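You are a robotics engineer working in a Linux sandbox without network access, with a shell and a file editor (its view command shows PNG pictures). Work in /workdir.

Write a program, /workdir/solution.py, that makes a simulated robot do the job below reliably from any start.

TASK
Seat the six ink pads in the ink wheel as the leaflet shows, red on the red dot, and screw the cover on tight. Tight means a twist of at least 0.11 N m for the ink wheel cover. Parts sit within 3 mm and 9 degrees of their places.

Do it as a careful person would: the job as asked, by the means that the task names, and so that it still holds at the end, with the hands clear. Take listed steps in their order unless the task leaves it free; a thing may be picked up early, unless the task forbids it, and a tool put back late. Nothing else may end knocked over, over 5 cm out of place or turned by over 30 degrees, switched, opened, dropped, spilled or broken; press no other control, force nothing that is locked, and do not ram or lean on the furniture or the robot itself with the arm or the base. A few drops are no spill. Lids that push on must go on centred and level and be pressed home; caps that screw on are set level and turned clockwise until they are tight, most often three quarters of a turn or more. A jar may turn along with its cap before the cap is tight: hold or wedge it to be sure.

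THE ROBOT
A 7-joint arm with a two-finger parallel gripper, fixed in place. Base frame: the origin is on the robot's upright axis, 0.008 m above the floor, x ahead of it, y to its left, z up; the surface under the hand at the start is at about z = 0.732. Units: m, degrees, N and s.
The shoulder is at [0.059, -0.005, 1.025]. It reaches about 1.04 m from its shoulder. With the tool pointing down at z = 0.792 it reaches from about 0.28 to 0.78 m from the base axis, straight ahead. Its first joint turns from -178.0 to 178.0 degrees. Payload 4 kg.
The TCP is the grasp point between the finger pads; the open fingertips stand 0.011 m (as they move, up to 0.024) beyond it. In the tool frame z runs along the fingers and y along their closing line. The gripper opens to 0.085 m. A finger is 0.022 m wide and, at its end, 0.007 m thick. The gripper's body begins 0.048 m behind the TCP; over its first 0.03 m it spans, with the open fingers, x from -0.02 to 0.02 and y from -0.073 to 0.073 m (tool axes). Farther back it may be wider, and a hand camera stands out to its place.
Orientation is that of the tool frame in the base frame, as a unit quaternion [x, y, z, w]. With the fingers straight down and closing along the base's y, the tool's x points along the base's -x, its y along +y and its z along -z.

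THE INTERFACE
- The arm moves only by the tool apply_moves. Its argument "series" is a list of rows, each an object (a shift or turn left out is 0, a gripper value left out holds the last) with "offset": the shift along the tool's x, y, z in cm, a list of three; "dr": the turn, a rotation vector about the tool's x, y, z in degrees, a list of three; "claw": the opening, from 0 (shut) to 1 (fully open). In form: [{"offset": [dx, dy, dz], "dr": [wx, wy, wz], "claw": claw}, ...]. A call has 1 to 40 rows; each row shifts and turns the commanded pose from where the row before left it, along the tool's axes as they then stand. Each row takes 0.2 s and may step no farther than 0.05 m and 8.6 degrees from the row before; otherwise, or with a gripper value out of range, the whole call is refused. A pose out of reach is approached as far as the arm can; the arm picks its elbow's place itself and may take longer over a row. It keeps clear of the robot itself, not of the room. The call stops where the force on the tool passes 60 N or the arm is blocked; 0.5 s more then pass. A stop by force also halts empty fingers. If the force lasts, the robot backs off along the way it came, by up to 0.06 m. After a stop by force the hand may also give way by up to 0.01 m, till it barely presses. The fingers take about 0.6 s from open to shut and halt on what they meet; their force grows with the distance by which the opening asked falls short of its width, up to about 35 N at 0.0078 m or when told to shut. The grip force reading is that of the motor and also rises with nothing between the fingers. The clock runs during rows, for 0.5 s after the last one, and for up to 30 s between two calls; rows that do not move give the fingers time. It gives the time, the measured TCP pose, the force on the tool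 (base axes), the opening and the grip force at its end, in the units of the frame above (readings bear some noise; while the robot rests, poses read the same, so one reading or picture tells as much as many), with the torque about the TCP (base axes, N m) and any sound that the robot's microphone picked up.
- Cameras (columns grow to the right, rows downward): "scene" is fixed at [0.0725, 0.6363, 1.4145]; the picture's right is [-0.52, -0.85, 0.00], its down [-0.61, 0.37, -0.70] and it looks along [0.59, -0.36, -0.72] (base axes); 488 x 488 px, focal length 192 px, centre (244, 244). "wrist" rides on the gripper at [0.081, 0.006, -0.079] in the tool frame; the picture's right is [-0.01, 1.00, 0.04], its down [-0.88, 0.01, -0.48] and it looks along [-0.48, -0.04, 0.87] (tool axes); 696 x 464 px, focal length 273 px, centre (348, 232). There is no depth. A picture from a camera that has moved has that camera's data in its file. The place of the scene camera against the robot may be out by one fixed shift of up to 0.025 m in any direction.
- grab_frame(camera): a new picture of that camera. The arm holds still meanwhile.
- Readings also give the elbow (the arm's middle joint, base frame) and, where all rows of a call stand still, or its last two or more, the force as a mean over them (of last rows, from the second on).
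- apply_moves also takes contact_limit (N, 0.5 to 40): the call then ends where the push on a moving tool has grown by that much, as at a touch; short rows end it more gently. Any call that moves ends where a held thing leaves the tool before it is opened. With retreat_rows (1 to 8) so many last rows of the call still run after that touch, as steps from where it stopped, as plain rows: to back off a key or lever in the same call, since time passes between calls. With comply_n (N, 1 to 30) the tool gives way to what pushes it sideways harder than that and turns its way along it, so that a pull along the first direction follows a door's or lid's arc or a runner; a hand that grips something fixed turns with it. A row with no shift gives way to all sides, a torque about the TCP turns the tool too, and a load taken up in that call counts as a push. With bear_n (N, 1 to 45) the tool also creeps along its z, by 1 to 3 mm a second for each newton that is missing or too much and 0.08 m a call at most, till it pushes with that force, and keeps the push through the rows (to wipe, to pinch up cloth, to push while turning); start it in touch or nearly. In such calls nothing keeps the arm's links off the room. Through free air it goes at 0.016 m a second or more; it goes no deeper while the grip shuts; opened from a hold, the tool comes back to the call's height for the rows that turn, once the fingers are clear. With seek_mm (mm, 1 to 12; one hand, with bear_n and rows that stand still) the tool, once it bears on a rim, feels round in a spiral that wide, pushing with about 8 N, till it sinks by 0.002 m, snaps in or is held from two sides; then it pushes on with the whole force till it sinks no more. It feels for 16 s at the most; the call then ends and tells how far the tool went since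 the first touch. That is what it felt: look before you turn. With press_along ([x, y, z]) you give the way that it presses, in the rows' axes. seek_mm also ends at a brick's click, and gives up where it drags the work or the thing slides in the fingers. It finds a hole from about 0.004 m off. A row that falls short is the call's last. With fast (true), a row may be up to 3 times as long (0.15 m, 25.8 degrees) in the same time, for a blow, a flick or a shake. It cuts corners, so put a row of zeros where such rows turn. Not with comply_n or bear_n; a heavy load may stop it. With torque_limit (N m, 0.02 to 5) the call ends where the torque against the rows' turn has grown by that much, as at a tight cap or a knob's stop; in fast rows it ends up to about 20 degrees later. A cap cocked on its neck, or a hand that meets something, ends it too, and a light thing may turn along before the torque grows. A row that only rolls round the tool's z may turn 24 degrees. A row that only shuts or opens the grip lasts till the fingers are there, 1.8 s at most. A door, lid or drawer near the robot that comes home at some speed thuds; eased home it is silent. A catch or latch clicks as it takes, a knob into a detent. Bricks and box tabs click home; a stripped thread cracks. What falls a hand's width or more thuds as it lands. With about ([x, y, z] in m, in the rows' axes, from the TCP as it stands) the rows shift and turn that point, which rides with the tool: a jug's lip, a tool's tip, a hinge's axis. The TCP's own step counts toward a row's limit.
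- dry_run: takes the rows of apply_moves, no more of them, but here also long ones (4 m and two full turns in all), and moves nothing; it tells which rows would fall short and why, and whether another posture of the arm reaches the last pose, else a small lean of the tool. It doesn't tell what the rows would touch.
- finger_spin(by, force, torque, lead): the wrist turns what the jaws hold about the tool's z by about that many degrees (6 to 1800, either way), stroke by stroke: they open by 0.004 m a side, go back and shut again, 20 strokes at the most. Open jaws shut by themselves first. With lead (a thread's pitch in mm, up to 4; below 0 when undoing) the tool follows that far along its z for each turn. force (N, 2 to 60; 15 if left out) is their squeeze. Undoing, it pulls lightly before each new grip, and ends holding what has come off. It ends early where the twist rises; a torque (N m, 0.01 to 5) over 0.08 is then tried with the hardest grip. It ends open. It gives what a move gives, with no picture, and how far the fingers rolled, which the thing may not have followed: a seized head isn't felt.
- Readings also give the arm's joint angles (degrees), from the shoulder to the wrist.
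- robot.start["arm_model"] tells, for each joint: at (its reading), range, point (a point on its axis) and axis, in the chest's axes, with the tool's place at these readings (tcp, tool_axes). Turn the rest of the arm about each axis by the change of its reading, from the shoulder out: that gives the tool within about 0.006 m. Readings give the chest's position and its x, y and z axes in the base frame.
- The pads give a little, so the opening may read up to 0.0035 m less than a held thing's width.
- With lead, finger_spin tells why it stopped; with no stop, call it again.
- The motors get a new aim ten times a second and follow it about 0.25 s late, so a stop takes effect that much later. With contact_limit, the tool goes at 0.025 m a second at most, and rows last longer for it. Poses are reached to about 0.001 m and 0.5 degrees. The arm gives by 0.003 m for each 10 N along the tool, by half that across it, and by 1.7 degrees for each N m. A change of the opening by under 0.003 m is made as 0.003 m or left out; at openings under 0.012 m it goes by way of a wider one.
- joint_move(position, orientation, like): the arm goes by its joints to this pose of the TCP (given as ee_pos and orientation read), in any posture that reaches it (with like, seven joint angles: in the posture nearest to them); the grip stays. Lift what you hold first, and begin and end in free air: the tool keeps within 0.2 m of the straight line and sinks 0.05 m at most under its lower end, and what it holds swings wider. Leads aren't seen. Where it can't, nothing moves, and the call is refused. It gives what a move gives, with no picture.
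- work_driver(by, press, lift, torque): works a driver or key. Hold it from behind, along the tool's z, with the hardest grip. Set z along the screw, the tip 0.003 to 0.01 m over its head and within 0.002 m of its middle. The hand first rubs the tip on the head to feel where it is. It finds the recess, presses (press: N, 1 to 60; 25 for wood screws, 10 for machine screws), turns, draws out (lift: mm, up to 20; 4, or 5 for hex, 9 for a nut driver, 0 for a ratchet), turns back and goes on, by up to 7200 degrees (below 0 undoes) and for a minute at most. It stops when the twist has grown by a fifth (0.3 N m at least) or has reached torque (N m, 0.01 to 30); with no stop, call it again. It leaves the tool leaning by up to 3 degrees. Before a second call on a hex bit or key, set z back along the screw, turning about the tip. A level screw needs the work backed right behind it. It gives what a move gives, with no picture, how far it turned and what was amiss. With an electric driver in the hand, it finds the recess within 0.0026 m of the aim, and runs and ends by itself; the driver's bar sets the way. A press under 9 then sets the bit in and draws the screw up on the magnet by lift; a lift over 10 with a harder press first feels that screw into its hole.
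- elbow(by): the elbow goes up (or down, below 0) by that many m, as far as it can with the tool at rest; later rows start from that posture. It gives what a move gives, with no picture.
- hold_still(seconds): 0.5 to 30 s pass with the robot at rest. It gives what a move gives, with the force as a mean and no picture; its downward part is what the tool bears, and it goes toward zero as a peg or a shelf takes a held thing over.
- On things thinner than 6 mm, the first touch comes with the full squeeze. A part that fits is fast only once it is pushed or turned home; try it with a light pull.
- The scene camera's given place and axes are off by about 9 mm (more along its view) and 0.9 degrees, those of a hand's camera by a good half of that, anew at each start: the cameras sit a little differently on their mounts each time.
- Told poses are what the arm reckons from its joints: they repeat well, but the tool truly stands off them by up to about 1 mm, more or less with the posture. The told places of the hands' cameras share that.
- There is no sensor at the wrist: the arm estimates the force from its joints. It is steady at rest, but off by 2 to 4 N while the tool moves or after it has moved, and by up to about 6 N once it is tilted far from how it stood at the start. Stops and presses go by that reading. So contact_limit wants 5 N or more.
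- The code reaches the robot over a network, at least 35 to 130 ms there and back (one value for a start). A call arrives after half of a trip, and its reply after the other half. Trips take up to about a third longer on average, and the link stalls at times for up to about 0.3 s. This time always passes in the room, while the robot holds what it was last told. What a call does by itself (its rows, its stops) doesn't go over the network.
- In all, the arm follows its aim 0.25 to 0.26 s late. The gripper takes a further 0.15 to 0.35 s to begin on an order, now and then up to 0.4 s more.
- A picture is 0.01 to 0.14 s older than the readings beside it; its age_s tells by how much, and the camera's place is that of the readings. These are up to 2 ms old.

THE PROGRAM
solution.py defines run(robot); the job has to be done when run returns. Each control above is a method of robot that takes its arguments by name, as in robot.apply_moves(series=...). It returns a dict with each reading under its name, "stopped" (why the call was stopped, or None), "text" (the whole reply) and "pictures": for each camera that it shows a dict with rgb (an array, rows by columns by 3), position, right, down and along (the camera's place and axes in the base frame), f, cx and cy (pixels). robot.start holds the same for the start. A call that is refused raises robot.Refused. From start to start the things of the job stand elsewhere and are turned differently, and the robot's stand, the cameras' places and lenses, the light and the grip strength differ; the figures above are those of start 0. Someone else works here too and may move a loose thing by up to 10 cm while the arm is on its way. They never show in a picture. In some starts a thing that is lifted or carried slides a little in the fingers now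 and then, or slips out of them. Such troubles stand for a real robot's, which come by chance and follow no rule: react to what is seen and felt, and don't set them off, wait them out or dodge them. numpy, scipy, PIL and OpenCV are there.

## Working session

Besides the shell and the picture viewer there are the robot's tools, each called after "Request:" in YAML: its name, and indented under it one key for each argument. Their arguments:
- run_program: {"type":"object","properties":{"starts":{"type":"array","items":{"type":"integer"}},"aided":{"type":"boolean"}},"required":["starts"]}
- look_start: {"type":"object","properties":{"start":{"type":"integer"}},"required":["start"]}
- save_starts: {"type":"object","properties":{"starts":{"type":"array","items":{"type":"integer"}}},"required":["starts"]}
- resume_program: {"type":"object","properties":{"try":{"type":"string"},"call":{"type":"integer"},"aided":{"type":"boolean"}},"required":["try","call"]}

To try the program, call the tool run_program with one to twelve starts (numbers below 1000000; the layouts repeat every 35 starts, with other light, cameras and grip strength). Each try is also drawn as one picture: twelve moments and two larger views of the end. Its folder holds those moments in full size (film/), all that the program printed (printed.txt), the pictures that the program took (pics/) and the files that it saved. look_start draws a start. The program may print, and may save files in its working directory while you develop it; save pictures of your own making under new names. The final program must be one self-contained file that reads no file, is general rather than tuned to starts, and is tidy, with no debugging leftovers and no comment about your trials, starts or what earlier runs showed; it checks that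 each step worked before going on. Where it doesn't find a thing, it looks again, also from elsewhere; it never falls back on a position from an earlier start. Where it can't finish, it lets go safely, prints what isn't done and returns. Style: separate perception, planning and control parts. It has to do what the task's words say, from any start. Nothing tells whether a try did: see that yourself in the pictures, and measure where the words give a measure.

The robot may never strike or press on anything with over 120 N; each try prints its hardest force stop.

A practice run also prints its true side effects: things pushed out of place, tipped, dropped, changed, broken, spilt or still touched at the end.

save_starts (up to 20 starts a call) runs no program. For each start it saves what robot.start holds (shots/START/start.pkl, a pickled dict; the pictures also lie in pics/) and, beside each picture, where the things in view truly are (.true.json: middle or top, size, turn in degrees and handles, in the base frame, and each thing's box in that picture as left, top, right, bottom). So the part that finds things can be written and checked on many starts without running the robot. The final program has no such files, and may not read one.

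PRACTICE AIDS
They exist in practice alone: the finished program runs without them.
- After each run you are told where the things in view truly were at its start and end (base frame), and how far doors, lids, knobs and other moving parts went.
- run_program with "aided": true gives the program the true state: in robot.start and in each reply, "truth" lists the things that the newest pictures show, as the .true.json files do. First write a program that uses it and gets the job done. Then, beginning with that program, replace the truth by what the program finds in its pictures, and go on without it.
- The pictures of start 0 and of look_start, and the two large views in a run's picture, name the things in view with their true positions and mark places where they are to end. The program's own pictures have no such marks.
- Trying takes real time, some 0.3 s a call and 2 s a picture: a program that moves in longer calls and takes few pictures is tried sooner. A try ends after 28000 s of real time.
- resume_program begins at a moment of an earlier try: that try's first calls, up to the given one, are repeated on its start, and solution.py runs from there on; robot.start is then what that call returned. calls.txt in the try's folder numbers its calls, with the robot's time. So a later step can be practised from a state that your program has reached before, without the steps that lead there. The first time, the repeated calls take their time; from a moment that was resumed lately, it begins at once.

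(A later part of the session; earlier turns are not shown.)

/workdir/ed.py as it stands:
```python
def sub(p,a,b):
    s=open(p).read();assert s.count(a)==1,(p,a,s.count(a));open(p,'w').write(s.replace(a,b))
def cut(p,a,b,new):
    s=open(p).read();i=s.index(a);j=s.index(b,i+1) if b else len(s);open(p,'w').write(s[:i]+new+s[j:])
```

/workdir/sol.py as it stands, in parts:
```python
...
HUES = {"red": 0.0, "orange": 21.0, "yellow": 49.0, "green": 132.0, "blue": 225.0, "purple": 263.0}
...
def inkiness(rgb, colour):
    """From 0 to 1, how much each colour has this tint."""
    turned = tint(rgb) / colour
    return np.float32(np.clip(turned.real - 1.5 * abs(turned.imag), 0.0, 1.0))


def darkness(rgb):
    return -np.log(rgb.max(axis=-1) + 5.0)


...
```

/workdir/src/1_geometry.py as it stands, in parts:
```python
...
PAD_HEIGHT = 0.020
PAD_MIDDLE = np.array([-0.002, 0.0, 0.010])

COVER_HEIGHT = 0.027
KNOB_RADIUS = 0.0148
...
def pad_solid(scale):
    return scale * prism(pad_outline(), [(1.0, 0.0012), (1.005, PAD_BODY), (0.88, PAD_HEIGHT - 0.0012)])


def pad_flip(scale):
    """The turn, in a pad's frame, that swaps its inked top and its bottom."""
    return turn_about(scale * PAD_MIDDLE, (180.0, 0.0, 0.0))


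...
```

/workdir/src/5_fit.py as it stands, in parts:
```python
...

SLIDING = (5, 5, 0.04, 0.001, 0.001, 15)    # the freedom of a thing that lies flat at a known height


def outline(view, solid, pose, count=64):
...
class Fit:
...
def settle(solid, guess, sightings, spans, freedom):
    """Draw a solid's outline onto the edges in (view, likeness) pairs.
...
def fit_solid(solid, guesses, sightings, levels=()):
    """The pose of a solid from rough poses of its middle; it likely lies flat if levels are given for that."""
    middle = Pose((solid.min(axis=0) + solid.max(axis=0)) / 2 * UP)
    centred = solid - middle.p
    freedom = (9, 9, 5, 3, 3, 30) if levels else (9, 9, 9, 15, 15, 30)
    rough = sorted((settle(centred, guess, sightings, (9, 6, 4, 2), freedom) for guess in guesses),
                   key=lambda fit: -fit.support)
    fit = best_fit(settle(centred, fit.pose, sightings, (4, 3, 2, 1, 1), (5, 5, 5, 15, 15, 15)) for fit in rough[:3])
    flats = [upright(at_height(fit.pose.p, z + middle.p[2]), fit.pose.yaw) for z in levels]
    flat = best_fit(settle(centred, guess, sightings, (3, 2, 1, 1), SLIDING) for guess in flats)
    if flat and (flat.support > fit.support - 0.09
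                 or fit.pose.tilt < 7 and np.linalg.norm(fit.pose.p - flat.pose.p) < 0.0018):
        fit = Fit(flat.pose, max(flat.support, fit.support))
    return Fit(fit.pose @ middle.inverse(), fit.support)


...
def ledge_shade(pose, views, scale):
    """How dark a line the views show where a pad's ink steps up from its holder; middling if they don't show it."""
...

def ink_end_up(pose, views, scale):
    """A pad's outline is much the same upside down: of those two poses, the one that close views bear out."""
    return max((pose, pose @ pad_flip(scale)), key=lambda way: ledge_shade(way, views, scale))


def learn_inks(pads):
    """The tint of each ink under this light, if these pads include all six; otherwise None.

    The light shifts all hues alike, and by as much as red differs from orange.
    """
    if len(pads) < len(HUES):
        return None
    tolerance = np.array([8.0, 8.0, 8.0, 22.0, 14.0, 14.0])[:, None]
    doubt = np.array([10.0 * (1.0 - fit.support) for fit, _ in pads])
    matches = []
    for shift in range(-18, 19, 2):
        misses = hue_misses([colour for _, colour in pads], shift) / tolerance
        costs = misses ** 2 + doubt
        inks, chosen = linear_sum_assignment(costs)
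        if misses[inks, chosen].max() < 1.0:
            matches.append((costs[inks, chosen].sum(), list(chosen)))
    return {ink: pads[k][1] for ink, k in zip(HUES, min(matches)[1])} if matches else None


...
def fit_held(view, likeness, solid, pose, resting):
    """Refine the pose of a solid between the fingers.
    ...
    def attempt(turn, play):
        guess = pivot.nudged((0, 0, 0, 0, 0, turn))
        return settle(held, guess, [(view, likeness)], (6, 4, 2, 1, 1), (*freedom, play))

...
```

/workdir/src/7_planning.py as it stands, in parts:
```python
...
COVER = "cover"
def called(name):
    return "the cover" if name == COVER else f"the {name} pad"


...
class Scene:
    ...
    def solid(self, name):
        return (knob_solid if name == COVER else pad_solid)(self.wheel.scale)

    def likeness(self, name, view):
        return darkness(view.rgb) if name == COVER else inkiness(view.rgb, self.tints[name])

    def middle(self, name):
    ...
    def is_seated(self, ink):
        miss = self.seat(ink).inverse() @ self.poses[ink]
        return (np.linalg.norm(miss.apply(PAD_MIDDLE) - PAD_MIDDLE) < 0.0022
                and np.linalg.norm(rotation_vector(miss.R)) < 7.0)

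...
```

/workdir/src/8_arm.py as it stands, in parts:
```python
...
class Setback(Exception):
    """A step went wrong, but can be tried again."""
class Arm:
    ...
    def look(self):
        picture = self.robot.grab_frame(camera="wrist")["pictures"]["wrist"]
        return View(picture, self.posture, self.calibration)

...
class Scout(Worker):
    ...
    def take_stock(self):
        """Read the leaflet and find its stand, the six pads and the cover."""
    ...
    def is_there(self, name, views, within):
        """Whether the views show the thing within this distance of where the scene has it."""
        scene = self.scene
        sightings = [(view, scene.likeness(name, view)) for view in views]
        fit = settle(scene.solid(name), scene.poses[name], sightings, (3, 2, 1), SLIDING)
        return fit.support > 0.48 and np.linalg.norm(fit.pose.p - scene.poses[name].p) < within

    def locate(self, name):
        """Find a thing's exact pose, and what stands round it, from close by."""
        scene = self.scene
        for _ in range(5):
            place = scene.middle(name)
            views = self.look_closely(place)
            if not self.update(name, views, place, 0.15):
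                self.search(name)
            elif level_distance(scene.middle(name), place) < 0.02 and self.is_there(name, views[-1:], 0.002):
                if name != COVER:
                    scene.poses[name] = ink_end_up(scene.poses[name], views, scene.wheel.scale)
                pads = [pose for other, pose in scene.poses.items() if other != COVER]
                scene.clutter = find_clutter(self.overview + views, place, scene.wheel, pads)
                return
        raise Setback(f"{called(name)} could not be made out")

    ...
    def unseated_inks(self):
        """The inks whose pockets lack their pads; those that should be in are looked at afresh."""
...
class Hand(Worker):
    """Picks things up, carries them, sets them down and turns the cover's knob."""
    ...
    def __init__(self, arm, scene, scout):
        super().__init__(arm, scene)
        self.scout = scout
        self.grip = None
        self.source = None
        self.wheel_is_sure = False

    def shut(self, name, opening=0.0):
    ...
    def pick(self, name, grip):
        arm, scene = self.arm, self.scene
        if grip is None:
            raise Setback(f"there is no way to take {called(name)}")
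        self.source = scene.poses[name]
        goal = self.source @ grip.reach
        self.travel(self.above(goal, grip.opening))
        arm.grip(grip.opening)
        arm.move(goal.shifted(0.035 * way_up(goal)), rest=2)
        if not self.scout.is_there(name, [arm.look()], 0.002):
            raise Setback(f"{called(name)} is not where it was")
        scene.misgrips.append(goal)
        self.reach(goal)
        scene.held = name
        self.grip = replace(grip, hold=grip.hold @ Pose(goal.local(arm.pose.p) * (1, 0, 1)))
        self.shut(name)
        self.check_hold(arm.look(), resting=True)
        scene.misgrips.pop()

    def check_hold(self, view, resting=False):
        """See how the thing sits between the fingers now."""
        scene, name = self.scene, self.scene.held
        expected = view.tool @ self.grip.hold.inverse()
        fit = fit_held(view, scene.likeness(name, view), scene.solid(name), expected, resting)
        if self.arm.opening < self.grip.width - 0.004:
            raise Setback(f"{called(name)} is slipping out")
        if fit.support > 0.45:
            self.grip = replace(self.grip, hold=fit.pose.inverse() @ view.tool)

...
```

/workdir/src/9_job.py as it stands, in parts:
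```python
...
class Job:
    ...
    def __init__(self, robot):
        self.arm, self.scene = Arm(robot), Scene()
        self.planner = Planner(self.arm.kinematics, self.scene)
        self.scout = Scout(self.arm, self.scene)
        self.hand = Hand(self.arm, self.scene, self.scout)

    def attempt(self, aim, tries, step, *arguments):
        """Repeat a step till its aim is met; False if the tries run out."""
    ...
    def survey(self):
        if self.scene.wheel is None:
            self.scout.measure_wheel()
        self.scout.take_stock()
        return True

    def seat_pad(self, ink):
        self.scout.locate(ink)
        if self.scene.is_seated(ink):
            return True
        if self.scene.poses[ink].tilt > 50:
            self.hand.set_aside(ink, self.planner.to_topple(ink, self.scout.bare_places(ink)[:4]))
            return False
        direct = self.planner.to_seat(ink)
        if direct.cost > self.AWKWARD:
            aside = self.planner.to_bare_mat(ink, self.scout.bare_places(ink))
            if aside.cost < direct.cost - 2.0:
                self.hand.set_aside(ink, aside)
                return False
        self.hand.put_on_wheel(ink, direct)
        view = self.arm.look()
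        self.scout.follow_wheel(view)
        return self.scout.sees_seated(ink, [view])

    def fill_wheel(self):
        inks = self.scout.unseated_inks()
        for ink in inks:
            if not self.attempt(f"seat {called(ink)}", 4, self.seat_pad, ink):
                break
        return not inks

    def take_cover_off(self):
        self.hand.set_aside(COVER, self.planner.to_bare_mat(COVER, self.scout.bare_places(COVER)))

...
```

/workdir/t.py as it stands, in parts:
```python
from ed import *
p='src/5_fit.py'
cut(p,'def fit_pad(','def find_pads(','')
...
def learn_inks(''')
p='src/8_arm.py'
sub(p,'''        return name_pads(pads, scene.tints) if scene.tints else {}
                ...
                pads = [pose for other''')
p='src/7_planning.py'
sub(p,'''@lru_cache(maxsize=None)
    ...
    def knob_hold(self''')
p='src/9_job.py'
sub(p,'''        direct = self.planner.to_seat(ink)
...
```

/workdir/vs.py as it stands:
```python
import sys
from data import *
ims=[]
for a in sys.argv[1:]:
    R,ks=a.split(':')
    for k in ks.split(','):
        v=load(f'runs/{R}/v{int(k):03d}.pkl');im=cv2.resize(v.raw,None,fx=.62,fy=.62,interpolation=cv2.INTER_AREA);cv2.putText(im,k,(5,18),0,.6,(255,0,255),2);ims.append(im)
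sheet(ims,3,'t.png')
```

```bash
cd /workdir && for r in 42 43 44 45; do echo == $r; grep -v "^[0-9]* v[0-9]* cal\| rim \|  held" runs/021_start$r/log.txt | cut -c1-170 | head -52; done
```

```text
== 42
27 v11 wheel [688.3 -34.7 763.5] 7.5 1.025
40 v17 stock ('red', 'orange', 'yellow', 'blue', 'green', 'purple') [8, 26, 55, 147, -129, -96]
47 v20  there red 0.90 [-0.1  0.4 -0.  -0.   0.   0.2]
47 v20 locate red [ 746.7 -186.4   -0. ] tilt 0 ERR [ 0.6  1.9 -0.3] yaw -0 true tilt 0
47 v20  plan red inf None
47 v20  plan red 1.8 head -15 pitch 35 cost 1.8 roll -124->-31
47 v20  plan red inf None
47 v20  plan red inf None
47 v20  plan red inf None
47 v20  plan red 3.7 head -35 pitch 35 cost 3.2 roll -144->42
47 v20  plan red inf None
47 v20  plan red 3.0 head -145 pitch 30 cost 3.0 roll 105->52
51 v21  NOT THERE red 0.00 [ 0. -0.  0.  0.  0.  0.]
51 v21 >> Trying again to seat the red pad: the red pad is not where it was.
67 v27  there red 0.93 [ 0.   0.2 -0.  -0.   0.   0. ]
67 v27 locate red [ 712.8 -156.2   -0. ] tilt 0 ERR [ 0.3  2.4 -0.3] yaw 0 true tilt 0
67 v27  plan red 0.0 head -165 pitch 0 cost 0.0 roll 80->25
71 v28  there red 0.87 [ 0.4 -0.1 -0.   0.  -0.  -0.7]
80 v30  lower gap 0.5 [ 0.2  0.  -0.5 -0.1  0.1  0.1] [0.0, -0.5, 0.8]
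83 v31  there red 0.92 [ 0.2 -0.4 -0.   0.   0.  -1.1]
90 v34  there orange 0.97 [-0.1 -0.1  0.   0.   0.  -0. ]
90 v34 locate orange [ 679.6 -233.5    0. ] tilt 0 ERR [-0.2  2.1 -0.3] yaw 1 true tilt 0
90 v34  plan orange inf None
90 v34  plan orange inf None
90 v34  plan orange 35.2 head 165 pitch 35 cost 1.8 roll -119->-57
90 v34  plan orange 34.1 head -165 pitch 35 cost 1.8 roll -89->-57
90 v34  plan orange 10.1 head 35 pitch 35 cost 3.2 roll 110->58
90 v34  plan orange inf None
90 v34  plan orange 9.6 head 145 pitch 35 cost 3.2 roll -139->48
90 v34  plan orange inf None
97 v37  there orange 0.96 [ 0.2 -0.   0.  -0.  -0.   0.2]
97 v37 locate orange [ 679.7 -233.4    0. ] tilt 0 ERR [-0.1  2.2 -0.3] yaw 1 true tilt 0
97 v37  plan orange 0.3 head -165 pitch 0 cost 0.0 roll -89->-31
101 v38  there orange 0.92 [ 0.   0.1  0.   0.   0.  -0.2]
110 v40  lower gap 0.3 [ 0.2 -0.2 -0.3 -0.2 -0.  -0.1] [0.4, 1.6, 0.7]
113 v41  there orange 0.91 [-0.3  0.1  0.   0.   0.  -0.4]
120 v44  there yellow 0.95 [ 0.3 -0.1  0.  -0.   0.  -0. ]
120 v44 locate yellow [ 558.6 -223.    -0. ] tilt 0 ERR [ 0.2  1.3 -0.3] yaw 0 true tilt 0
120 v44  plan yellow 1.5 head 15 pitch 30 cost 1.5 roll 75->72
120 v44  plan yellow 1.5 head -15 pitch 30 cost 1.5 roll 45->72
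120 v44  plan yellow 1.6 head 165 pitch 30 cost 1.5 roll -134->72
120 v44  plan yellow 1.5 head -165 pitch 30 cost 1.5 roll -104->72
120 v44  plan yellow 3.0 head 35 pitch 30 cost 3.0 roll 95->62
120 v44  plan yellow 3.0 head -35 pitch 30 cost 3.0 roll 25->83
120 v44  plan yellow 3.8 head 145 pitch 30 cost 3.0 roll -155->83
120 v44  plan yellow 3.0 head -145 pitch 30 cost 3.0 roll -84->62
124 v45  there yellow 0.89 [ 0.7 -0.1  0.   0.  -0.   2. ]
139 v49  there yellow 0.77 [ 0.  -0.4  0.   0.  -0.  -1.3]
139 v49 locate yellow [ 559.6 -223.7   14.7] tilt 88 ERR [ 0.9  1.9 -0. ] yaw -78 true tilt 90
156 v57  plan yellow 0.0 head -76 pitch 90 cost 0.0 roll -17->121
160 v58  there yellow 0.60 [-1.4  0.9  0.  -0.   0.   9.1]
168 v59  lower gap -0.7 [-0.2 -0.2  0.8 -0.1  0.  -0.1] [-0.6, -0.1, 1.5]
== 43
27 v11 wheel [677.1 221.1 759.3] -3.4 0.999
40 v17 stock ('red', 'orange', 'yellow', 'purple', 'green', 'blue') [0, 18, 48, 137, -134, -99]
47 v20  there red 0.95 [ 0.4  0.2 -0.   0.  -0.   0.6]
47 v20 locate red [799.2  87.   -6.5] tilt 0 ERR [-1.2  0.2 -1. ] yaw -1 true tilt 0
47 v20  plan red inf None
47 v20  plan red 5.1 head -15 pitch 50 cost 2.5 roll 52->157
47 v20  plan red 3.0 head 165 pitch 30 cost 1.5 roll -128->40
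47 v20  plan red inf None
47 v20  plan red inf None
47 v20  plan red inf None
47 v20  plan red 4.0 head 145 pitch 30 cost 3.0 roll -148->50
47 v20  plan red inf None
51 v21  there red 0.93 [ 0.6  0.2 -0.  -0.   0.   0.5]
67 v25  there red 0.93 [-0.3  0.4 -0.  -0.  -0.  -0.3]
67 v25 locate red [803.8  97.8  -6.5] tilt 0 ERR [-0.7 -0.5 -1.1] yaw 0 true tilt 0
67 v25  plan red 2.0 head 165 pitch 10 cost 2.0 roll 82->-36
71 v26  there red 0.92 [ 0.2  0.1 -0.   0.  -0.  -0.5]
80 v28  lower gap 2.2 [ 0.8  0.8 -2.1 -0.2  0.3 -0. ] [-0.9, 1.2, 2.4]
83 v29  there red 0.86 [-0.4 -0.1  0.   0.  -0.   0. ]
91 v32  there orange 0.97 [ 0.1 -0.1 -0.  -0.   0.   0.3]
91 v32 locate orange [ 715.5 -117.2   -0. ] tilt 0 ERR [-0.7  0.4 -1.5] yaw 0 true tilt 0
91 v32  plan orange inf None
91 v32  plan orange inf None
91 v32  plan orange 35.7 head 165 pitch 35 cost 1.8 roll -156->-68
91 v32  plan orange 35.2 head -165 pitch 35 cost 1.8 roll -126->-68
91 v32  plan orange inf None
91 v32  plan orange inf None
91 v32  plan orange inf None
91 v32  plan orange 3.3 head -145 pitch 35 cost 3.2 roll -106->-78
95 v33  there orange 0.75 [-0.1  0.1  0.  -0.   0.   1. ]
111 v37  there orange 0.78 [ 0.2  0.1  0.  -0.   0.  -0.8]
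111 v37 locate orange [ 701.7 -115.2   14.8] tilt 91 ERR [-0.3 -0.1 -1.4] yaw -89 true tilt 90
128 v45  plan orange 0.0 head -17 pitch 90 cost 0.0 roll 11->-117
132 v46  NOT THERE orange 0.55 [ -1.5   3.6  -0.    0.   -0.  -11.2]
132 v46 >> Trying again to seat the orange pad: the orange pad is not where it was.
141 v49  there orange 0.75 [ 1.2  0.8  0.  -0.   0.  -2.2]
141 v49 locate orange [ 701.5 -115.    14.4] tilt 89 ERR [-0.3  0.  -1.5] yaw -89 true tilt 90
155 v55  plan orange 0.0 head -16 pitch 90 cost 0.0 roll 10->-115
159 v56  NOT THERE orange 0.56 [-1.2  3.2 -0.   0.  -0.  -7.5]
159 v56 >> Trying again to seat the orange pad: the orange pad is not where it was.
168 v59  there orange 0.85 [-0.1 -0.5 -0.   0.  -0.  -1.4]
168 v59 locate orange [ 701.4 -115.1   14.6] tilt 89 ERR [-0.4 -0.1 -1.4] yaw -90 true tilt 90
185 v67  plan orange 0.0 head -17 pitch 90 cost 0.0 roll 9->-117
189 v68  NOT THERE orange 0.56 [-0.4  3.4 -0.   0.  -0.  -1.9]
189 v68 >> Trying again to seat the orange pad: the orange pad is not where it was.
198 v71  there orange 0.69 [-0.2 -0.2 -0.   0.  -0.  -4. ]
198 v71 locate orange [ 701.  -115.1   13.8] tilt 84 ERR [-0.3 -0.2 -1.6] yaw -91 true tilt 90
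211 v77  plan orange 0.0 head -20 pitch 90 cost 0.0 roll 7->-119
215 v78  NOT THERE orange 0.65 [ -1.2   5.6   0.   -0.   -0.  -14.7]
215 v78 >> Trying again to seat the orange pad: the orange pad is not where it was.
220 v79 again [676.9 221.3 759.3] -3.7
227 v82  there red 0.78 [-0.1 -0.2  0.  -0.   0.  -0.6]
== 44
28 v11 wheel [574.2 309.1 757.7] -17.1 1.053
41 v17 stock ('red', 'orange', 'yellow', 'green', 'purple', 'blue') [-14, 5, 44, 124, -139, -105]
48 v20  there red 0.94 [ 0.3  0.1 -0.   0.  -0.   0. ]
48 v20 locate red [693.7 -18.    0. ] tilt 0 ERR [-0.   0.2  0.8] yaw -0 true tilt 0
48 v20  plan red 11.3 head 15 pitch 30 cost 1.5 roll -155->-76
48 v20  plan red inf None
48 v20  plan red inf None
48 v20  plan red inf None
48 v20  plan red 8.5 head 35 pitch 30 cost 3.0 roll -135->-56
48 v20  plan red 3.9 head -35 pitch 30 cost 3.0 roll 154->-66
48 v20  plan red inf None
48 v20  plan red inf None
52 v21  there red 0.79 [-0.6 -0.1  0.  -0.  -0.  -0.2]
67 v25  there red 0.94 [-0.  -0.   0.  -0.   0.   0.7]
67 v25 locate red [697.9 -15.9  14.8] tilt 87 ERR [-0.6 -0.   0.8] yaw 87 true tilt 90
84 v33  plan red 0.5 head 35 pitch 90 cost 0.5 roll 30->-124
88 v34  NOT THERE red 0.61 [ -4.7   1.7  -0.   -0.   -0.  -14.2]
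88 v34 >> Trying again to seat the red pad: the red pad is not where it was.
97 v37  there red 0.73 [-0.   0.   0.  -0.   0.  -1.3]
97 v37 locate red [698.1 -15.9  14.6] tilt 85 ERR [-0.7 -0.1  0.9] yaw 87 true tilt 90
111 v43  plan red 0.5 head 36 pitch 90 cost 0.5 roll 31->-103
115 v44  NOT THERE red 0.57 [ -3.7   1.2  -0.   -0.   -0.  -13.8]
115 v44 >> Trying again to seat the red pad: the red pad is not where it was.
124 v47  there red 0.79 [-0.2 -0.1  0.  -0.   0.  -5.1]
124 v47 locate red [698.3 -16.2  14.8] tilt 86 ERR [-0.5 -0.4  1. ] yaw 88 true tilt 90
141 v55  plan red 0.5 head 36 pitch 90 cost 0.5 roll 32->-23
145 v56  NOT THERE red 0.55 [ -6.6   2.4   0.    0.    0.  -11. ]
145 v56 >> Trying again to seat the red pad: the red pad is not where it was.
154 v59  there red 0.83 [-0.3  0.3  0.  -0.   0.  -5.9]
154 v59 locate red [698.3 -16.   14.6] tilt 85 ERR [-0.6 -0.3  0.9] yaw 88 true tilt 90
168 v65  plan red 0.5 head 36 pitch 90 cost 0.5 roll 32->-60
172 v66  NOT THERE red 0.56 [ -5.3   1.9   0.    0.    0.  -12. ]
172 v66 >> Trying again to seat the red pad: the red pad is not where it was.
181 v69  there red 0.92 [-0.2 -0.   0.  -0.  -0.   1.2]
181 v69 locate red [697.9 -16.1  15. ] tilt 88 ERR [-0.5 -0.1  0.9] yaw 87 true tilt 90
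198 v77  plan red 0.5 head 36 pitch 90 cost 0.5 roll 29->-126
202 v78  NOT THERE red 0.65 [ -3.6   0.6  -0.   -0.   -0.  -15.2]
202 v78 >> Trying again to seat the red pad: the red pad is not where it was.
211 v81  there red 0.80 [-0.1  0.2  0.  -0.   0.  -4. ]
211 v81 locate red [698.3 -16.3  14.8] tilt 86 ERR [-0.6 -0.5  1. ] yaw 88 true tilt 90
225 v87  plan red 0.5 head 36 pitch 90 cost 0.5 roll 32->-127
229 v88  NOT THERE red 0.54 [ -7.3   2.8   0.    0.   -0.  -10.8]
229 v88 >> Trying again to seat the red pad: the red pad is not where it was.
238 v91  there red 0.93 [-0.1 -0.   0.  -0.  -0.   0.7]
238 v91 locate red [698.  -16.1  15.1] tilt 87 ERR [-0.5 -0.1  1. ] yaw 87 true tilt 90
255 v99  plan red 0.5 head 35 pitch 90 cost 0.5 roll 30->-19
259 v100  NOT THERE red 0.65 [ -3.6   0.7  -0.   -0.   -0.  -16.2]
259 v100 >> Trying again to seat the red pad: the red pad is not where it was.
268 v103  there red 0.79 [-0.1  0.2  0.  -0.   0.  -4.7]
268 v103 locate red [698.3 -16.2  14.9] tilt 86 ERR [-0.5 -0.4  1.1] yaw 88 true tilt 90
281 v109  plan red 0.5 head 37 pitch 90 cost 0.5 roll 32->-59
285 v110  NOT THERE red 0.53 [ -5.9   2.4   0.    0.    0.  -15. ]
== 45
27 v11 wheel [615.6 317.7 755.6] 9.2 0.942
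40 v17 stock ('red', 'orange', 'yellow', 'purple', 'blue', 'green') [12, 28, 55, 143, -127, -92]
77 v34 SEARCH red
84 v37  there red 0.95 [ 0.1  0.  -0.   0.   0.   0.5]
84 v37 locate red [692.3 198.6   0. ] tilt 0 ERR [-0.4  0.8 -0.1] yaw 0 true tilt 0
84 v37  plan red 2.5 head 15 pitch 50 cost 2.5 roll 85->-120
84 v37  plan red 2.5 head -15 pitch 50 cost 2.5 roll 55->-120
84 v37  plan red 1.5 head 165 pitch 30 cost 1.5 roll -126->60
84 v37  plan red 1.5 head -165 pitch 30 cost 1.5 roll -96->60
84 v37  plan red 8.8 head 35 pitch 30 cost 3.0 roll 104->-44
84 v37  plan red inf None
84 v37  plan red 3.6 head 145 pitch 30 cost 3.0 roll -146->39
84 v37  plan red inf None
88 v38  there red 0.93 [-0.   0.3  0.   0.   0.  -1. ]
104 v42  there red 0.64 [-0.4  1.2 -0.   0.  -0.   4.6]
104 v42 locate red [677.2 198.3  14.2] tilt 92 ERR [-0.4  2.  -0.5] yaw 93 true tilt 90
121 v50  plan red 0.0 head 32 pitch 90 cost 0.0 roll -17->19
125 v51  NOT THERE red 0.58 [-0.1 -3.7  0.  -0.   0.  -5.9]
125 v51 >> Trying again to seat the red pad: the red pad is not where it was.
134 v54  there red 0.82 [-0.3 -0.2 -0.   0.  -0.   2.4]
134 v54 locate red [678.3 198.6  13.9] tilt 89 ERR [-0.3  1.9 -0.8] yaw 88 true tilt 90
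147 v60  plan red 0.0 head 40 pitch 90 cost 0.0 roll -21->-3
151 v61  there red 0.50 [ 0.4 -2.   0.  -0.  -0.   5.8]
159 v62  lower gap 1.3 [ 0.5  0.7 -1.2 -0.6  0.2  0.3] [-0.2, -1.4, -1.4]
168 v65  there red 0.95 [ 0.2 -0.1 -0.   0.  -0.  -0.2]
168 v65 locate red [533.2 441.5  -0. ] tilt 0 ERR [-0.6  1.  -0.1] yaw 1 true tilt 0
168 v65  plan red 0.0 head 165 pitch 0 cost 0.0 roll 127->-34
172 v66  there red 0.90 [ 0.2 -0.4 -0.  -0.  -0.   0.4]
181 v68  lower gap 0.7 [ 0.3 -0.1 -0.7  0.2 -0.1 -0. ] [0.8, 1.0, 0.5]
184 v69  there red 0.94 [-0.   0.1  0.  -0.   0.   0.3]
191 v72  there orange 0.95 [ 0.1 -0.1  0.  -0.   0.  -0.1]
191 v72 locate orange [682.6  94.5   0. ] tilt 0 ERR [-0.6  0.5 -0.1] yaw -0 true tilt 0
191 v72  plan orange inf None
191 v72  plan orange inf None
191 v72  plan orange inf None
191 v72  plan orange inf None
191 v72  plan orange inf None
191 v72  plan orange inf None
191 v72  plan orange inf None
191 v72  plan orange inf None
198 v75  there orange 0.97 [ 0.1 -0.1  0.  -0.   0.   1.6]
198 v75 locate orange [682.7  94.5   0. ] tilt 0 ERR [-0.5  0.4 -0.1] yaw -0 true tilt 0
198 v75  plan orange 0.0 head 165 pitch 0 cost 0.0 roll 12->-91
202 v76  there orange 0.94 [ 0.1 -0.2  0.   0.   0.   0.4]
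211 v78  lower gap 0.2 [ 0.4 -0.1 -0.2 -0.  -0.  -0.2] [3.2, -0.6, -0.8]
214 v79  there orange 0.82 [ 0.5 -0.2  0.  -0.  -0.  -0.5]
221 v82  there yellow 0.96 [0.1 0.1 0.  0.  0.  0.1]
221 v82 locate yellow [611.6 158.5   0. ] tilt 0 ERR [-0.5  0.5 -0.1] yaw 0 true tilt 0
221 v82  plan yellow 1.5 head 15 pitch 30 cost 1.5 roll -103->62
221 v82  plan yellow 1.6 head -15 pitch 30 cost 1.5 roll -133->62
221 v82  plan yellow 6.3 head 165 pitch 30 cost 1.5 roll 46->62
221 v82  plan yellow 5.9 head -165 pitch 30 cost 1.5 roll 76->62
```

```bash
cd /workdir && sed -n '60,200p' runs/021_start45/log.txt | grep -v "^[0-9]* v[0-9]* cal\| rim \|inf None" | cut -c1-150 | sed -n 8,60p; python vs.py 021_start43:46,56 021_start44:34,56 021_start45:51,61
```

```text
221 v82  plan yellow 3.8 head -35 pitch 30 cost 3.0 roll -154->-54
221 v82  plan yellow 3.0 head -145 pitch 30 cost 3.0 roll 96->-74
225 v83  there yellow 0.91 [ 0.4 -0.6  0.   0.  -0.   1.6]
228 v84   held 0.87 [-0.2 -0.1 -0.1  0.  -1.7 -0.1] w 27.1
248 v90  there yellow 0.89 [ 0.2  0.1  0.   0.   0.  -0.2]
248 v90 locate yellow [604.3 127.1  21.9] tilt 179 ERR [-0.8  0.9  3. ] yaw 180 true tilt 180
265 v98  plan yellow 1.0 head 165 pitch 160 cost 1.0 roll -87->-64
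269 v99  NOT THERE yellow 0.90 [-2.6  0.9  0.  -0.   0.  -1. ]
269 v99 >> Trying again to seat the yellow pad: the yellow pad is not where it was.
278 v102  there yellow 0.93 [ 0.1  0.2  0.   0.   0.  -0.2]
278 v102 locate yellow [603.7 127.6  21.8] tilt 178 ERR [-0.9  1.3  2.9] yaw 180 true tilt 180
292 v108  plan yellow 1.0 head 165 pitch 160 cost 1.0 roll -87->-64
296 v109  NOT THERE yellow 0.90 [-2.7  0.8  0.   0.   0.  -1.3]
296 v109 >> Trying again to seat the yellow pad: the yellow pad is not where it was.
305 v112  there yellow 0.88 [0.1 0.1 0.  0.  0.  0.1]
305 v112 locate yellow [604.2 127.2  21.8] tilt 179 ERR [-0.7  0.9  3. ] yaw -180 true tilt 180
322 v120  plan yellow 1.0 head 165 pitch 160 cost 1.0 roll -87->-84
326 v121  NOT THERE yellow 0.91 [-2.2  0.8  0.   0.   0.  -1.4]
326 v121 >> Trying again to seat the yellow pad: the yellow pad is not where it was.
335 v124  there yellow 0.88 [ 0.   0.   0.  -0.   0.  -0.3]
335 v124 locate yellow [604.2 127.2  21.6] tilt 179 ERR [-0.8  0.9  2.7] yaw 180 true tilt 180
348 v130  plan yellow 1.0 head 165 pitch 160 cost 1.0 roll -87->-6
352 v131  there yellow 0.90 [-1.6  0.6  0.   0.   0.  -1.9]
355 v132   held 0.94 [ 2.4  0.   0.1  0.  -0.6  0.1] w 27.6
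360 v132  lower gap 4.9 [ 3.6  1.3 -3.2 -0.1  0.1  0.2] [1.1, -2.7, -1.0]
365 v133 again [615.3 317.6 755.6] 9.0
372 v136  there red 0.72 [-0.1  0.1 -0.  -0.   0.   0. ]
372 v136  there orange 0.86 [ 0.4  0.6  0.  -0.   0.   0.8]
386 v142  there yellow 0.92 [-0.   0.2  0.   0.   0.   0.4]
386 v142 locate yellow [675.4 173.4  21.5] tilt 178 ERR [-0.8  0.5  2.5] yaw -178 true tilt 180
403 v150  plan yellow 3.7 head -165 pitch 160 cost 2.5 roll -57->-119
407 v151  NOT THERE yellow 0.93 [-2.2 -0.6  0.   0.   0.   3.6]
407 v151 >> Trying again to seat the yellow pad: the yellow pad is not where it was.
416 v154  there yellow 0.94 [ 0.1 -0.1  0.   0.   0.  -0.5]
416 v154 locate yellow [676.1 173.9  22. ] tilt 179 ERR [-0.4  0.5  3. ] yaw -180 true tilt 180
429 v160  plan yellow 4.0 head -165 pitch 160 cost 4.0 roll -60->-118
433 v161  NOT THERE yellow 0.92 [-2.4 -1.6  0.  -0.  -0.   0.9]
433 v161 >> Trying again to seat the yellow pad: the yellow pad is not where it was.
442 v164  there yellow 0.86 [ 0.   0.   0.  -0.   0.   0.3]
442 v164 locate yellow [675.6 173.9  21.7] tilt 178 ERR [-0.5  0.5  2.9] yaw 180 true tilt 180
459 v172  plan yellow 2.5 head -165 pitch 160 cost 2.5 roll -59->-119
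463 v173  NOT THERE yellow 0.94 [-2.2 -1.1  0.  -0.   0.   2.5]
463 v173 >> Trying again to seat the yellow pad: the yellow pad is not where it was.
472 v176  there yellow 0.91 [ 0.   0.1  0.   0.   0.  -0.2]
472 v176 locate yellow [675.2 173.4  21.6] tilt 177 ERR [-0.8  0.6  2.7] yaw -179 true tilt 180
485 v182  plan yellow 3.0 head -165 pitch 160 cost 2.5 roll -57->-119
489 v183  NOT THERE yellow 0.88 [-3.3 -1.2  0.   0.   0.   3.4]
489 v183 >> Trying again to seat the yellow pad: the yellow pad is not where it was.
494 v184 again [615.5 317.5 755.6] 9.0
501 v187  there red 0.79 [-0.4  0.5 -0.  -0.   0.   1. ]
501 v187  there orange 0.70 [ 0.1  0.4 -0.  -0.   0.  -0.4]
508 v190  there yellow 0.91 [ 0.1 -0.   0.   0.  -0.   0.1]
508 v190 locate yellow [675.2 173.5  21.5] tilt 177 ERR [-0.7  0.7  2.7] yaw -179 true tilt 180
```

View /workdir/t.png

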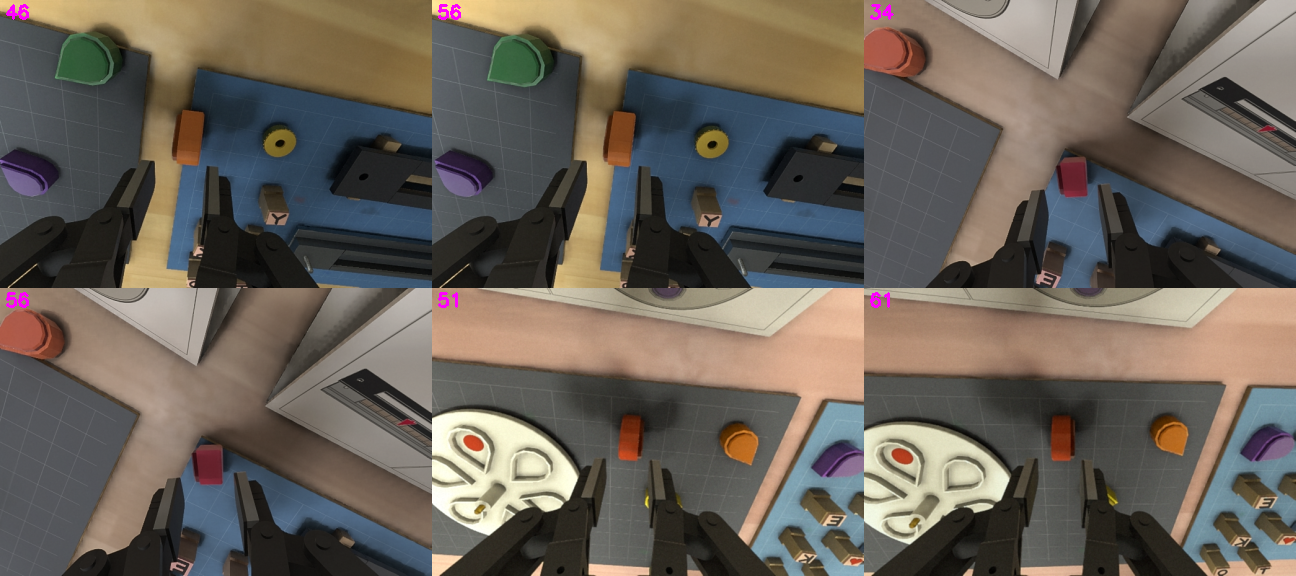

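```bash
cd /workdir && cat ed.py tz.py; python - <<'EOF'
from ed import *
EOF
grep -n "pull_tight\|stroke" runs/019_start40/moves.txt | awk '{for(i=1;i<=NF;i++) if($i=="Tz") tz=$(i+1); printf "%s %s Tz=%s %s\n",$1,$NF,tz,(index($0,"STOPPED")?"STOP":"")}' | sed 's/<screw_down.*close_wheel<attempt<persist//; s/order<//' | head -130 | awk '{printf "%s | ", $0; if (NR%4==0) print ""}'
```

```text
def sub(p,a,b):
    s=open(p).read();assert s.count(a)==1,(p,a,s.count(a));open(p,'w').write(s.replace(a,b))
def cut(p,a,b,new):
    s=open(p).read();i=s.index(a);j=s.index(b,i+1) if b else len(s);open(p,'w').write(s[:i]+new+s[j:])
import sys,re
from data import runs
for R in runs(sys.argv[1]):
    out=[]
    for l in open(R+'/moves.txt'):
        if 'screw_down' in l and 'PIC' not in l:
            tz=re.search(r'Tz (\S+)',l)[1];q7=re.search(r'q \[.*?(-?\d+)\]',l)[1];fz=re.search(r'F \[.*?, .*?, (.*?)\]',l)[1]
            if 'torque_limit' in l:
                m=re.search(r'stopped in row (\d+)',l);out.append(('\n   STOP%s'%m[1] if m else 'run')+'(%s)'%tz)
            elif 'pull_tight' in l: out.append(('shut:' if 'shut' in l else 'open:' if 'grip<' in l else '')+tz)
    print(R,*out)
295:295 follow<glide<go<move<stroke Tz=-0.11  | 296:296 grip<shut<stroke Tz=-0.08  | 297:297 follow<stroke Tz=-0.02  | 298:298 grip<ease_off<stroke Tz=-0.15  | 
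299:299 grip<shut<pull_tight<g Tz=-0.14  | 300:300 follow<pull_tight<g Tz=-0.12  | 301:301 follow<pull_tight<g Tz=-0.14  | 302:302 follow<pull_tight<g Tz=-0.07  | 
303:303 follow<pull_tight<g Tz=-0.05  | 304:304 follow<pull_tight<g Tz=-0.02  | 305:305 follow<pull_tight<g Tz=-0.02  | 306:306 follow<pull_tight<g Tz=-0.02  | 
307:307 follow<pull_tight<g Tz=-0.07  | 308:308 follow<pull_tight<g Tz=-0.08  | 309:309 grip<ease_off<pull_tight<g Tz=-0.25  | 310:310 follow<glide<go<move<stroke Tz=-0.21  | 
311:311 grip<shut<stroke Tz=-0.19  | 312:312 follow<stroke Tz=-0.08  | 313:313 grip<ease_off<stroke Tz=-0.19  | 314:314 follow<glide<go<move<stroke Tz=-0.21  | 
315:315 grip<shut<stroke Tz=-0.19  | 316:316 follow<stroke Tz=-0.1  | 317:317 grip<ease_off<stroke Tz=-0.08  | 318:318 follow<glide<go<move<stroke Tz=-0.08  | 
319:319 grip<shut<stroke Tz=-0.1  | 320:320 follow<stroke Tz=-0.37 STOP | 321:321 grip<ease_off<stroke Tz=-0.34  | 322:322 grip<shut<pull_tight<g Tz=-0.33  | 
323:323 follow<pull_tight<g Tz=-0.35  | 324:324 follow<pull_tight<g Tz=-0.34  | 325:325 follow<pull_tight<g Tz=-0.24  | 326:326 follow<pull_tight<g Tz=-0.33  | 
327:327 follow<pull_tight<g Tz=-0.42  | 328:328 follow<pull_tight<g Tz=-0.44  | 329:329 follow<pull_tight<g Tz=-0.37  | 330:330 follow<pull_tight<g Tz=-0.34  | 
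331:331 follow<pull_tight<g Tz=-0.34  | 332:332 grip<ease_off<pull_tight<g Tz=-0.25  | 333:333 follow<glide<go<move<stroke Tz=-0.27  | 334:334 grip<shut<stroke Tz=-0.2  | 
335:335 follow<stroke Tz=-0.02 STOP | 336:336 grip<ease_off<stroke Tz=0.01  | 337:337 grip<shut<pull_tight<g Tz=-0.01  | 338:338 follow<pull_tight<g Tz=0.0  | 
339:339 follow<pull_tight<g Tz=0.09  | 340:340 follow<pull_tight<g Tz=0.15  | 341:341 follow<pull_tight<g Tz=0.0  | 342:342 follow<pull_tight<g Tz=-0.09  | 
343:343 follow<pull_tight<g Tz=-0.16  | 344:344 follow<pull_tight<g Tz=-0.05  | 345:345 follow<pull_tight<g Tz=-0.13  | 346:346 follow<pull_tight<g Tz=-0.16  | 
347:347 grip<ease_off<pull_tight<g Tz=-0.19  | 348:348 follow<glide<go<move<stroke Tz=-0.21  | 349:349 grip<shut<stroke Tz=-0.21  | 350:350 follow<stroke Tz=-0.1 STOP | 
351:351 grip<ease_off<stroke Tz=-0.15  | 352:352 grip<shut<pull_tight<g Tz=-0.14  | 353:353 follow<pull_tight<g Tz=-0.15  | 354:354 follow<pull_tight<g Tz=-0.11  | 
355:355 follow<pull_tight<g Tz=-0.15  | 356:356 follow<pull_tight<g Tz=-0.31  | 357:357 follow<pull_tight<g Tz=-0.37  | 358:358 follow<pull_tight<g Tz=-0.37  | 
359:359 follow<pull_tight<g Tz=-0.22  | 360:360 follow<pull_tight<g Tz=-0.28  | 361:361 follow<pull_tight<g Tz=-0.17  | 362:362 grip<ease_off<pull_tight<g Tz=-0.16  | 
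363:363 follow<glide<go<move<stroke Tz=-0.11  | 364:364 grip<shut<stroke Tz=-0.12  | 365:365 follow<stroke Tz=0.0  | 366:366 grip<ease_off<stroke Tz=-0.02  | 
367:367 follow<glide<go<move<stroke Tz=-0.17  | 368:368 grip<shut<stroke Tz=-0.25  | 369:369 follow<stroke Tz=0.02 STOP | 370:370 grip<ease_off<stroke Tz=-0.03  | 
371:371 grip<shut<pull_tight<g Tz=-0.02  | 372:372 follow<pull_tight<g Tz=-0.04  | 373:373 follow<pull_tight<g Tz=0.06  | 374:374 follow<pull_tight<g Tz=-0.09  | 
375:375 follow<pull_tight<g Tz=-0.12  | 376:376 follow<pull_tight<g Tz=-0.11  | 377:377 follow<pull_tight<g Tz=-0.13  | 378:378 follow<pull_tight<g Tz=-0.15  | 
379:379 follow<pull_tight<g Tz=-0.18  | 380:380 follow<pull_tight<g Tz=-0.07  | 381:381 grip<ease_off<pull_tight<g Tz=-0.09  | 382:382 follow<glide<go<move<stroke Tz=-0.07  | 
383:383 grip<shut<stroke Tz=-0.06  | 384:384 follow<stroke Tz=0.29  | 385:385 grip<ease_off<stroke Tz=-0.04  | 386:386 grip<shut<pull_tight<g Tz=0.02  | 
387:387 follow<pull_tight<g Tz=0.01  | 388:388 follow<pull_tight<g Tz=0.46  | 389:389 grip<ease_off<pull_tight<g Tz=0.02  | 390:390 follow<glide<go<move<stroke Tz=-0.21  | 
391:391 grip<shut<stroke Tz=-0.14  | 392:392 follow<stroke Tz=-0.02 STOP | 393:393 grip<ease_off<stroke Tz=-0.03  | 394:394 grip<shut<pull_tight<g Tz=0.01  | 
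395:395 follow<pull_tight<g Tz=0.0  | 396:396 follow<pull_tight<g Tz=0.11  | 397:397 follow<pull_tight<g Tz=0.04  | 398:398 follow<pull_tight<g Tz=0.05  | 
399:399 follow<pull_tight<g Tz=0.12  | 400:400 follow<pull_tight<g Tz=0.18  | 401:401 follow<pull_tight<g Tz=0.23  | 402:402 follow<pull_tight<g Tz=0.09  | 
403:403 follow<pull_tight<g Tz=0.07  | 404:404 grip<ease_off<pull_tight<g Tz=-0.26  | 
```

```bash
cd /workdir && python - <<'EOF'
from ed import *
sub('src/1_geometry.py','PAD_MIDDLE = np.array([-0.002, 0.0, 0.010])\n','PAD_MIDDLE = np.array([-0.002, 0.0, 0.010])\nTUMBLED = 50.0              # a pad that tilts more lies on its side or its top\n')
cut('src/5_fit.py','def ink_end_up(','def learn_inks(','''def ink_end_up(pose, sightings, scale):
    """A pad's outline is much the same upside down: of those two poses, the one that close views bear out."""
    flipped, views = pose @ pad_flip(scale), [view for view, _ in sightings]
    if ledge_shade(pose, views, scale) >= ledge_shade(flipped, views, scale):
        return pose
    return settle(pad_solid(scale), flipped, sightings, (3, 2, 1, 1), LOOSE).pose


''')
sub('src/5_fit.py','(4, 3, 2, 1, 1), (5, 5, 5, 15, 15, 15))','(4, 3, 2, 1, 1), LOOSE)')
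sub('src/5_fit.py','''SLIDING = (5, 5, 0.04, 0.001, 0.001, 15)    # the freedom of a thing that lies flat at a known height
''','''SLIDING = (5, 5, 0.04, 0.001, 0.001, 15)    # the freedom of a thing that lies flat at a known height
LOOSE = (5, 5, 5, 15, 15, 15)               # and of one that may lie any way
''')
sub('src/7_planning.py','''    def likeness(self, name, view):
        return darkness(view.rgb) if name == COVER else inkiness(view.rgb, self.tints[name])
''','''    def sightings(self, name, views):
        """Each view, with an image of how much its pixels look like this thing."""
        return [(view, darkness(view.rgb) if name == COVER else inkiness(view.rgb, self.tints[name]))
                for view in views]
''')
sub('src/8_arm.py','''        """Whether the views show the thing within this distance of where the scene has it."""
        scene = self.scene
        sightings = [(view, scene.likeness(name, view)) for view in views]
        fit = settle(scene.solid(name), scene.poses[name], sightings, (3, 2, 1), SLIDING)
        return fit.support > 0.48 and np.linalg.norm(fit.pose.p - scene.poses[name].p) < within
''','''        """Whether the views show the thing within this distance of where the scene has it.

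        A tumbled pad shows too little of its outline for more than a rough check.
        """
        scene, pose = self.scene, self.scene.poses[name]
        fit = settle(scene.solid(name), pose, scene.sightings(name, views), (3, 2, 1), SLIDING)
        if pose.tilt > TUMBLED:
            return fit.support > 0.35
        return fit.support > 0.48 and np.linalg.norm(fit.pose.p - pose.p) < within
''')
sub('src/8_arm.py','''                    scene.poses[name] = ink_end_up(scene.poses[name], views, scene.wheel.scale)
''','''                    scene.poses[name] = ink_end_up(scene.poses[name], scene.sightings(name, views), scene.wheel.scale)
''')
sub('src/8_arm.py','fit = fit_held(view, scene.likeness(name, view), scene.solid(name), expected, resting)','fit = fit_held(*scene.sightings(name, [view])[0], scene.solid(name), expected, resting)')
sub('src/8_arm.py','''        if not self.scout.is_there(name, [arm.look()], 0.002):
            raise Setback(f"{called(name)} is not where it was")
''','''        found_twice = any(np.linalg.norm(self.source.p - place) < 0.002 for place in self.doubted)
        if not found_twice and not self.scout.is_there(name, [arm.look()], 0.002):
            self.doubted.append(self.source.p)
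            raise Setback(f"{called(name)} is not where it was")
''')
sub('src/8_arm.py','''        self.source = None
''','''        self.source = None
        self.doubted = []       # places where a thing failed the last look before a grip
''')
sub('src/9_job.py','tilt > 50','tilt > TUMBLED')
cut('src/9_job.py','    def fill_wheel(self):','    def take_cover_off','''    def fill_wheel(self):
        """Seat the missing pads in the leaflet's order, then look into all pockets afresh."""
        while self.missing and self.attempt(f"seat {called(self.missing[0])}", 5, self.seat_pad, self.missing[0]):
            self.missing.pop(0)
        self.missing = self.scout.unseated_inks()
        return not self.missing

''')
sub('src/9_job.py','''        self.hand = Hand(self.arm, self.scene, self.scout)
''','''        self.hand = Hand(self.arm, self.scene, self.scout)
        self.missing = list(HUES)
''')
sub('src/9_job.py','''        self.scout.take_stock()
''','''        self.scout.take_stock()
        self.missing = list(self.scene.order)
''')
sub('src/9_job.py','''        scene = self.scene
        inks = [ink for ink in HUES if not (scene.order and ink in scene.poses and scene.is_seated(ink))]
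        return ", ".join([f"seating {called(ink)}" for ink in inks] + ["screwing the cover on tight"])
''','''        return ", ".join([f"seating {called(ink)}" for ink in self.missing] + ["screwing the cover on tight"])
''')
EOF
grep -n "likeness(" src/*.py dev/*.py *.py | grep -v "^sol" | head; sed -n '/^35[0-9] \|^36[0-9] /p' runs/021_start45/moves.txt | cut -c1-230; python vs.py 021_start45:131,132,133
```

```text
350 apply_ {'series': 1} t 644.4 [0.6056, 0.1252, 0.8418] F [1.8, -1.0, 0.2] Tz -0.26 w 0.0379 q [4, 48, 2, 75, -22, 64, -66]   order<grip<pick<set_aside<seat_pad<seat_pad<attempt<fill_wheel<attempt<persist<close<attempt<persist
351 apply_ {'series': 5} t 646.0 [0.605, 0.1254, 0.8159] F [1.4, 1.1, -0.5] Tz 0.05 w 0.0379 q [3, 50, 1, 76, -22, 61, -64]   order<follow<glide<go<move<pick<set_aside<seat_pad<seat_pad<attempt<fill_wheel<attempt<persist<close<att
352 PIC 131 look<pick<set_aside<seat_pad<seat_pad<attempt<fill_wheel<attempt<persist<close<attempt<persist
353 apply_ {'series': 13, 'contact_limit': 9} t 649.3 [0.6052, 0.1254, 0.7803] F [1.7, 1.1, 0.0] Tz -0.04 w 0.0379 q [3, 54, 1, 77, -23, 58, -63]   order<follow<glide<feel<reach<pick<set_aside<seat_pad<seat_pad<attempt<fill_wheel<
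354 apply_ {'series': 1} t 650.6 [0.6053, 0.1253, 0.7806] F [1.6, 0.7, 0.5] Tz -0.04 w 0.0276 q [3, 53, 1, 77, -23, 58, -63]   order<grip<shut<pick<set_aside<seat_pad<seat_pad<attempt<fill_wheel<attempt<persist<close<attempt<persi
355 PIC 132 look<pick<set_aside<seat_pad<seat_pad<attempt<fill_wheel<attempt<persist<close<attempt<persist
356 apply_ {'series': 6} t 652.6 [0.605, 0.1251, 0.8368] F [1.3, 1.5, -1.6] Tz -0.11 w 0.0276 q [4, 49, 2, 75, -22, 64, -65]   order<follow<glide<go<move<carry<set_down<set_aside<seat_pad<seat_pad<attempt<fill_wheel<attempt<persis
357 apply_ {'series': 17} t 656.5 [0.6335, 0.1794, 0.826] F [1.8, -4.5, -4.8] Tz 0.7 w 0.0276 q [65, 57, 48, 120, -4, -24, -31]   order<follow<glide<go<travel<carry<set_down<set_aside<seat_pad<seat_pad<attempt<fill_wheel<attempt<p
358 apply_ {'series': 11, 'contact_limit': 10} t 659.3 [0.6337, 0.1798, 0.7894] F [2.9, -2.9, -1.8] Tz 0.36 w 0.0276 q [64, 62, 46, 119, -6, -27, -33]   order<follow<glide<feel<lower<g<set_down<set_aside<seat_pad<seat_pad<attempt<
359 apply_ {'series': 4, 'contact_limit': 10} t 660.7 [0.6332, 0.1793, 0.7782] F [2.7, -1.6, -1.4] Tz 0.27 w 0.0276 q [63, 64, 45, 119, -7, -28, -33]   order<follow<glide<feel<lower<g<set_down<set_aside<seat_pad<seat_pad<attempt<f
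360 apply_ {'series': 15, 'contact_limit': 7} t 663.2 [0.6332, 0.1795, 0.7718] F [1.1, -2.7, -1.0] Tz 0.46 w 0.0276 q [63, 65, 45, 119, -8, -29, -33] stopped in row 9: the force on the tool changed by as much as was asked; the com
361 apply_ {'series': 1} t 664.3 [0.6335, 0.1792, 0.7723] F [3.5, -3.3, 0.7] Tz 0.39 w 0.0372 q [63, 65, 45, 119, -8, -29, -33]   order<grip<release<set_down<set_aside<seat_pad<seat_pad<attempt<fill_wheel<attempt<persist<close<att
362 apply_ {'series': 10} t 666.9 [0.6313, 0.1976, 0.8443] F [4.0, -2.5, -2.6] Tz 0.37 w 0.0372 q [67, 54, 49, 118, -6, -19, -29]   order<follow<glide<go<move<rise<release<set_down<set_aside<seat_pad<seat_pad<attempt<fill_wheel<at
363 apply_ {'series': 1} t 668.1 [0.6314, 0.1977, 0.8443] F [2.1, -3.0, -1.9] Tz 0.54 w 0.0 q [68, 54, 50, 118, -6, -18, -29]   order<grip<find_wheel_again<g<unseated_inks<fill_wheel<attempt<persist<close<attempt<persist
364 apply_ {'series': 10} t 670.7 [0.5806, 0.298, 0.8956] F [2.1, 0.7, 2.6] Tz -0.06 w 0.0 q [33, 47, 7, 64, -6, 70, 4]   order<follow<glide<go<travel<look_from<find_wheel_again<g<unseated_inks<fill_wheel<attempt<persist<close<att
365 PIC 133 look<look_from<find_wheel_again<g<unseated_inks<fill_wheel<attempt<persist<close<attempt<persist
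366 apply_ {'series': 1} t 672.7 [0.5807, 0.2981, 0.8957] F [2.0, 0.7, 2.6] Tz -0.07 w 0.0653 q [33, 47, 7, 64, -6, 70, 4]   order<grip<look_closely<unseated_inks<fill_wheel<attempt<persist<close<attempt<persist
367 apply_ {'series': 14} t 676.1 [0.5977, 0.3483, 0.8607] F [-0.1, -0.7, -1.3] Tz -0.2 w 0.0653 q [28, 56, -14, 53, 12, 73, 81]   order<follow<glide<go<travel<look_from<look_closely<unseated_inks<fill_wheel<attempt<persist<close<
368 PIC 134 look<look_from<look_closely<unseated_inks<fill_wheel<attempt<persist<close<attempt<persist
369 apply_ {'series': 18} t 680.3 [0.6504, 0.3172, 0.8603] F [1.9, 0.6, -0.3] Tz -0.09 w 0.0653 q [31, 60, 10, 43, -9, 78, -25]   order<follow<glide<go<travel<look_from<look_closely<unseated_inks<fill_wheel<attempt<persist<close<a
```

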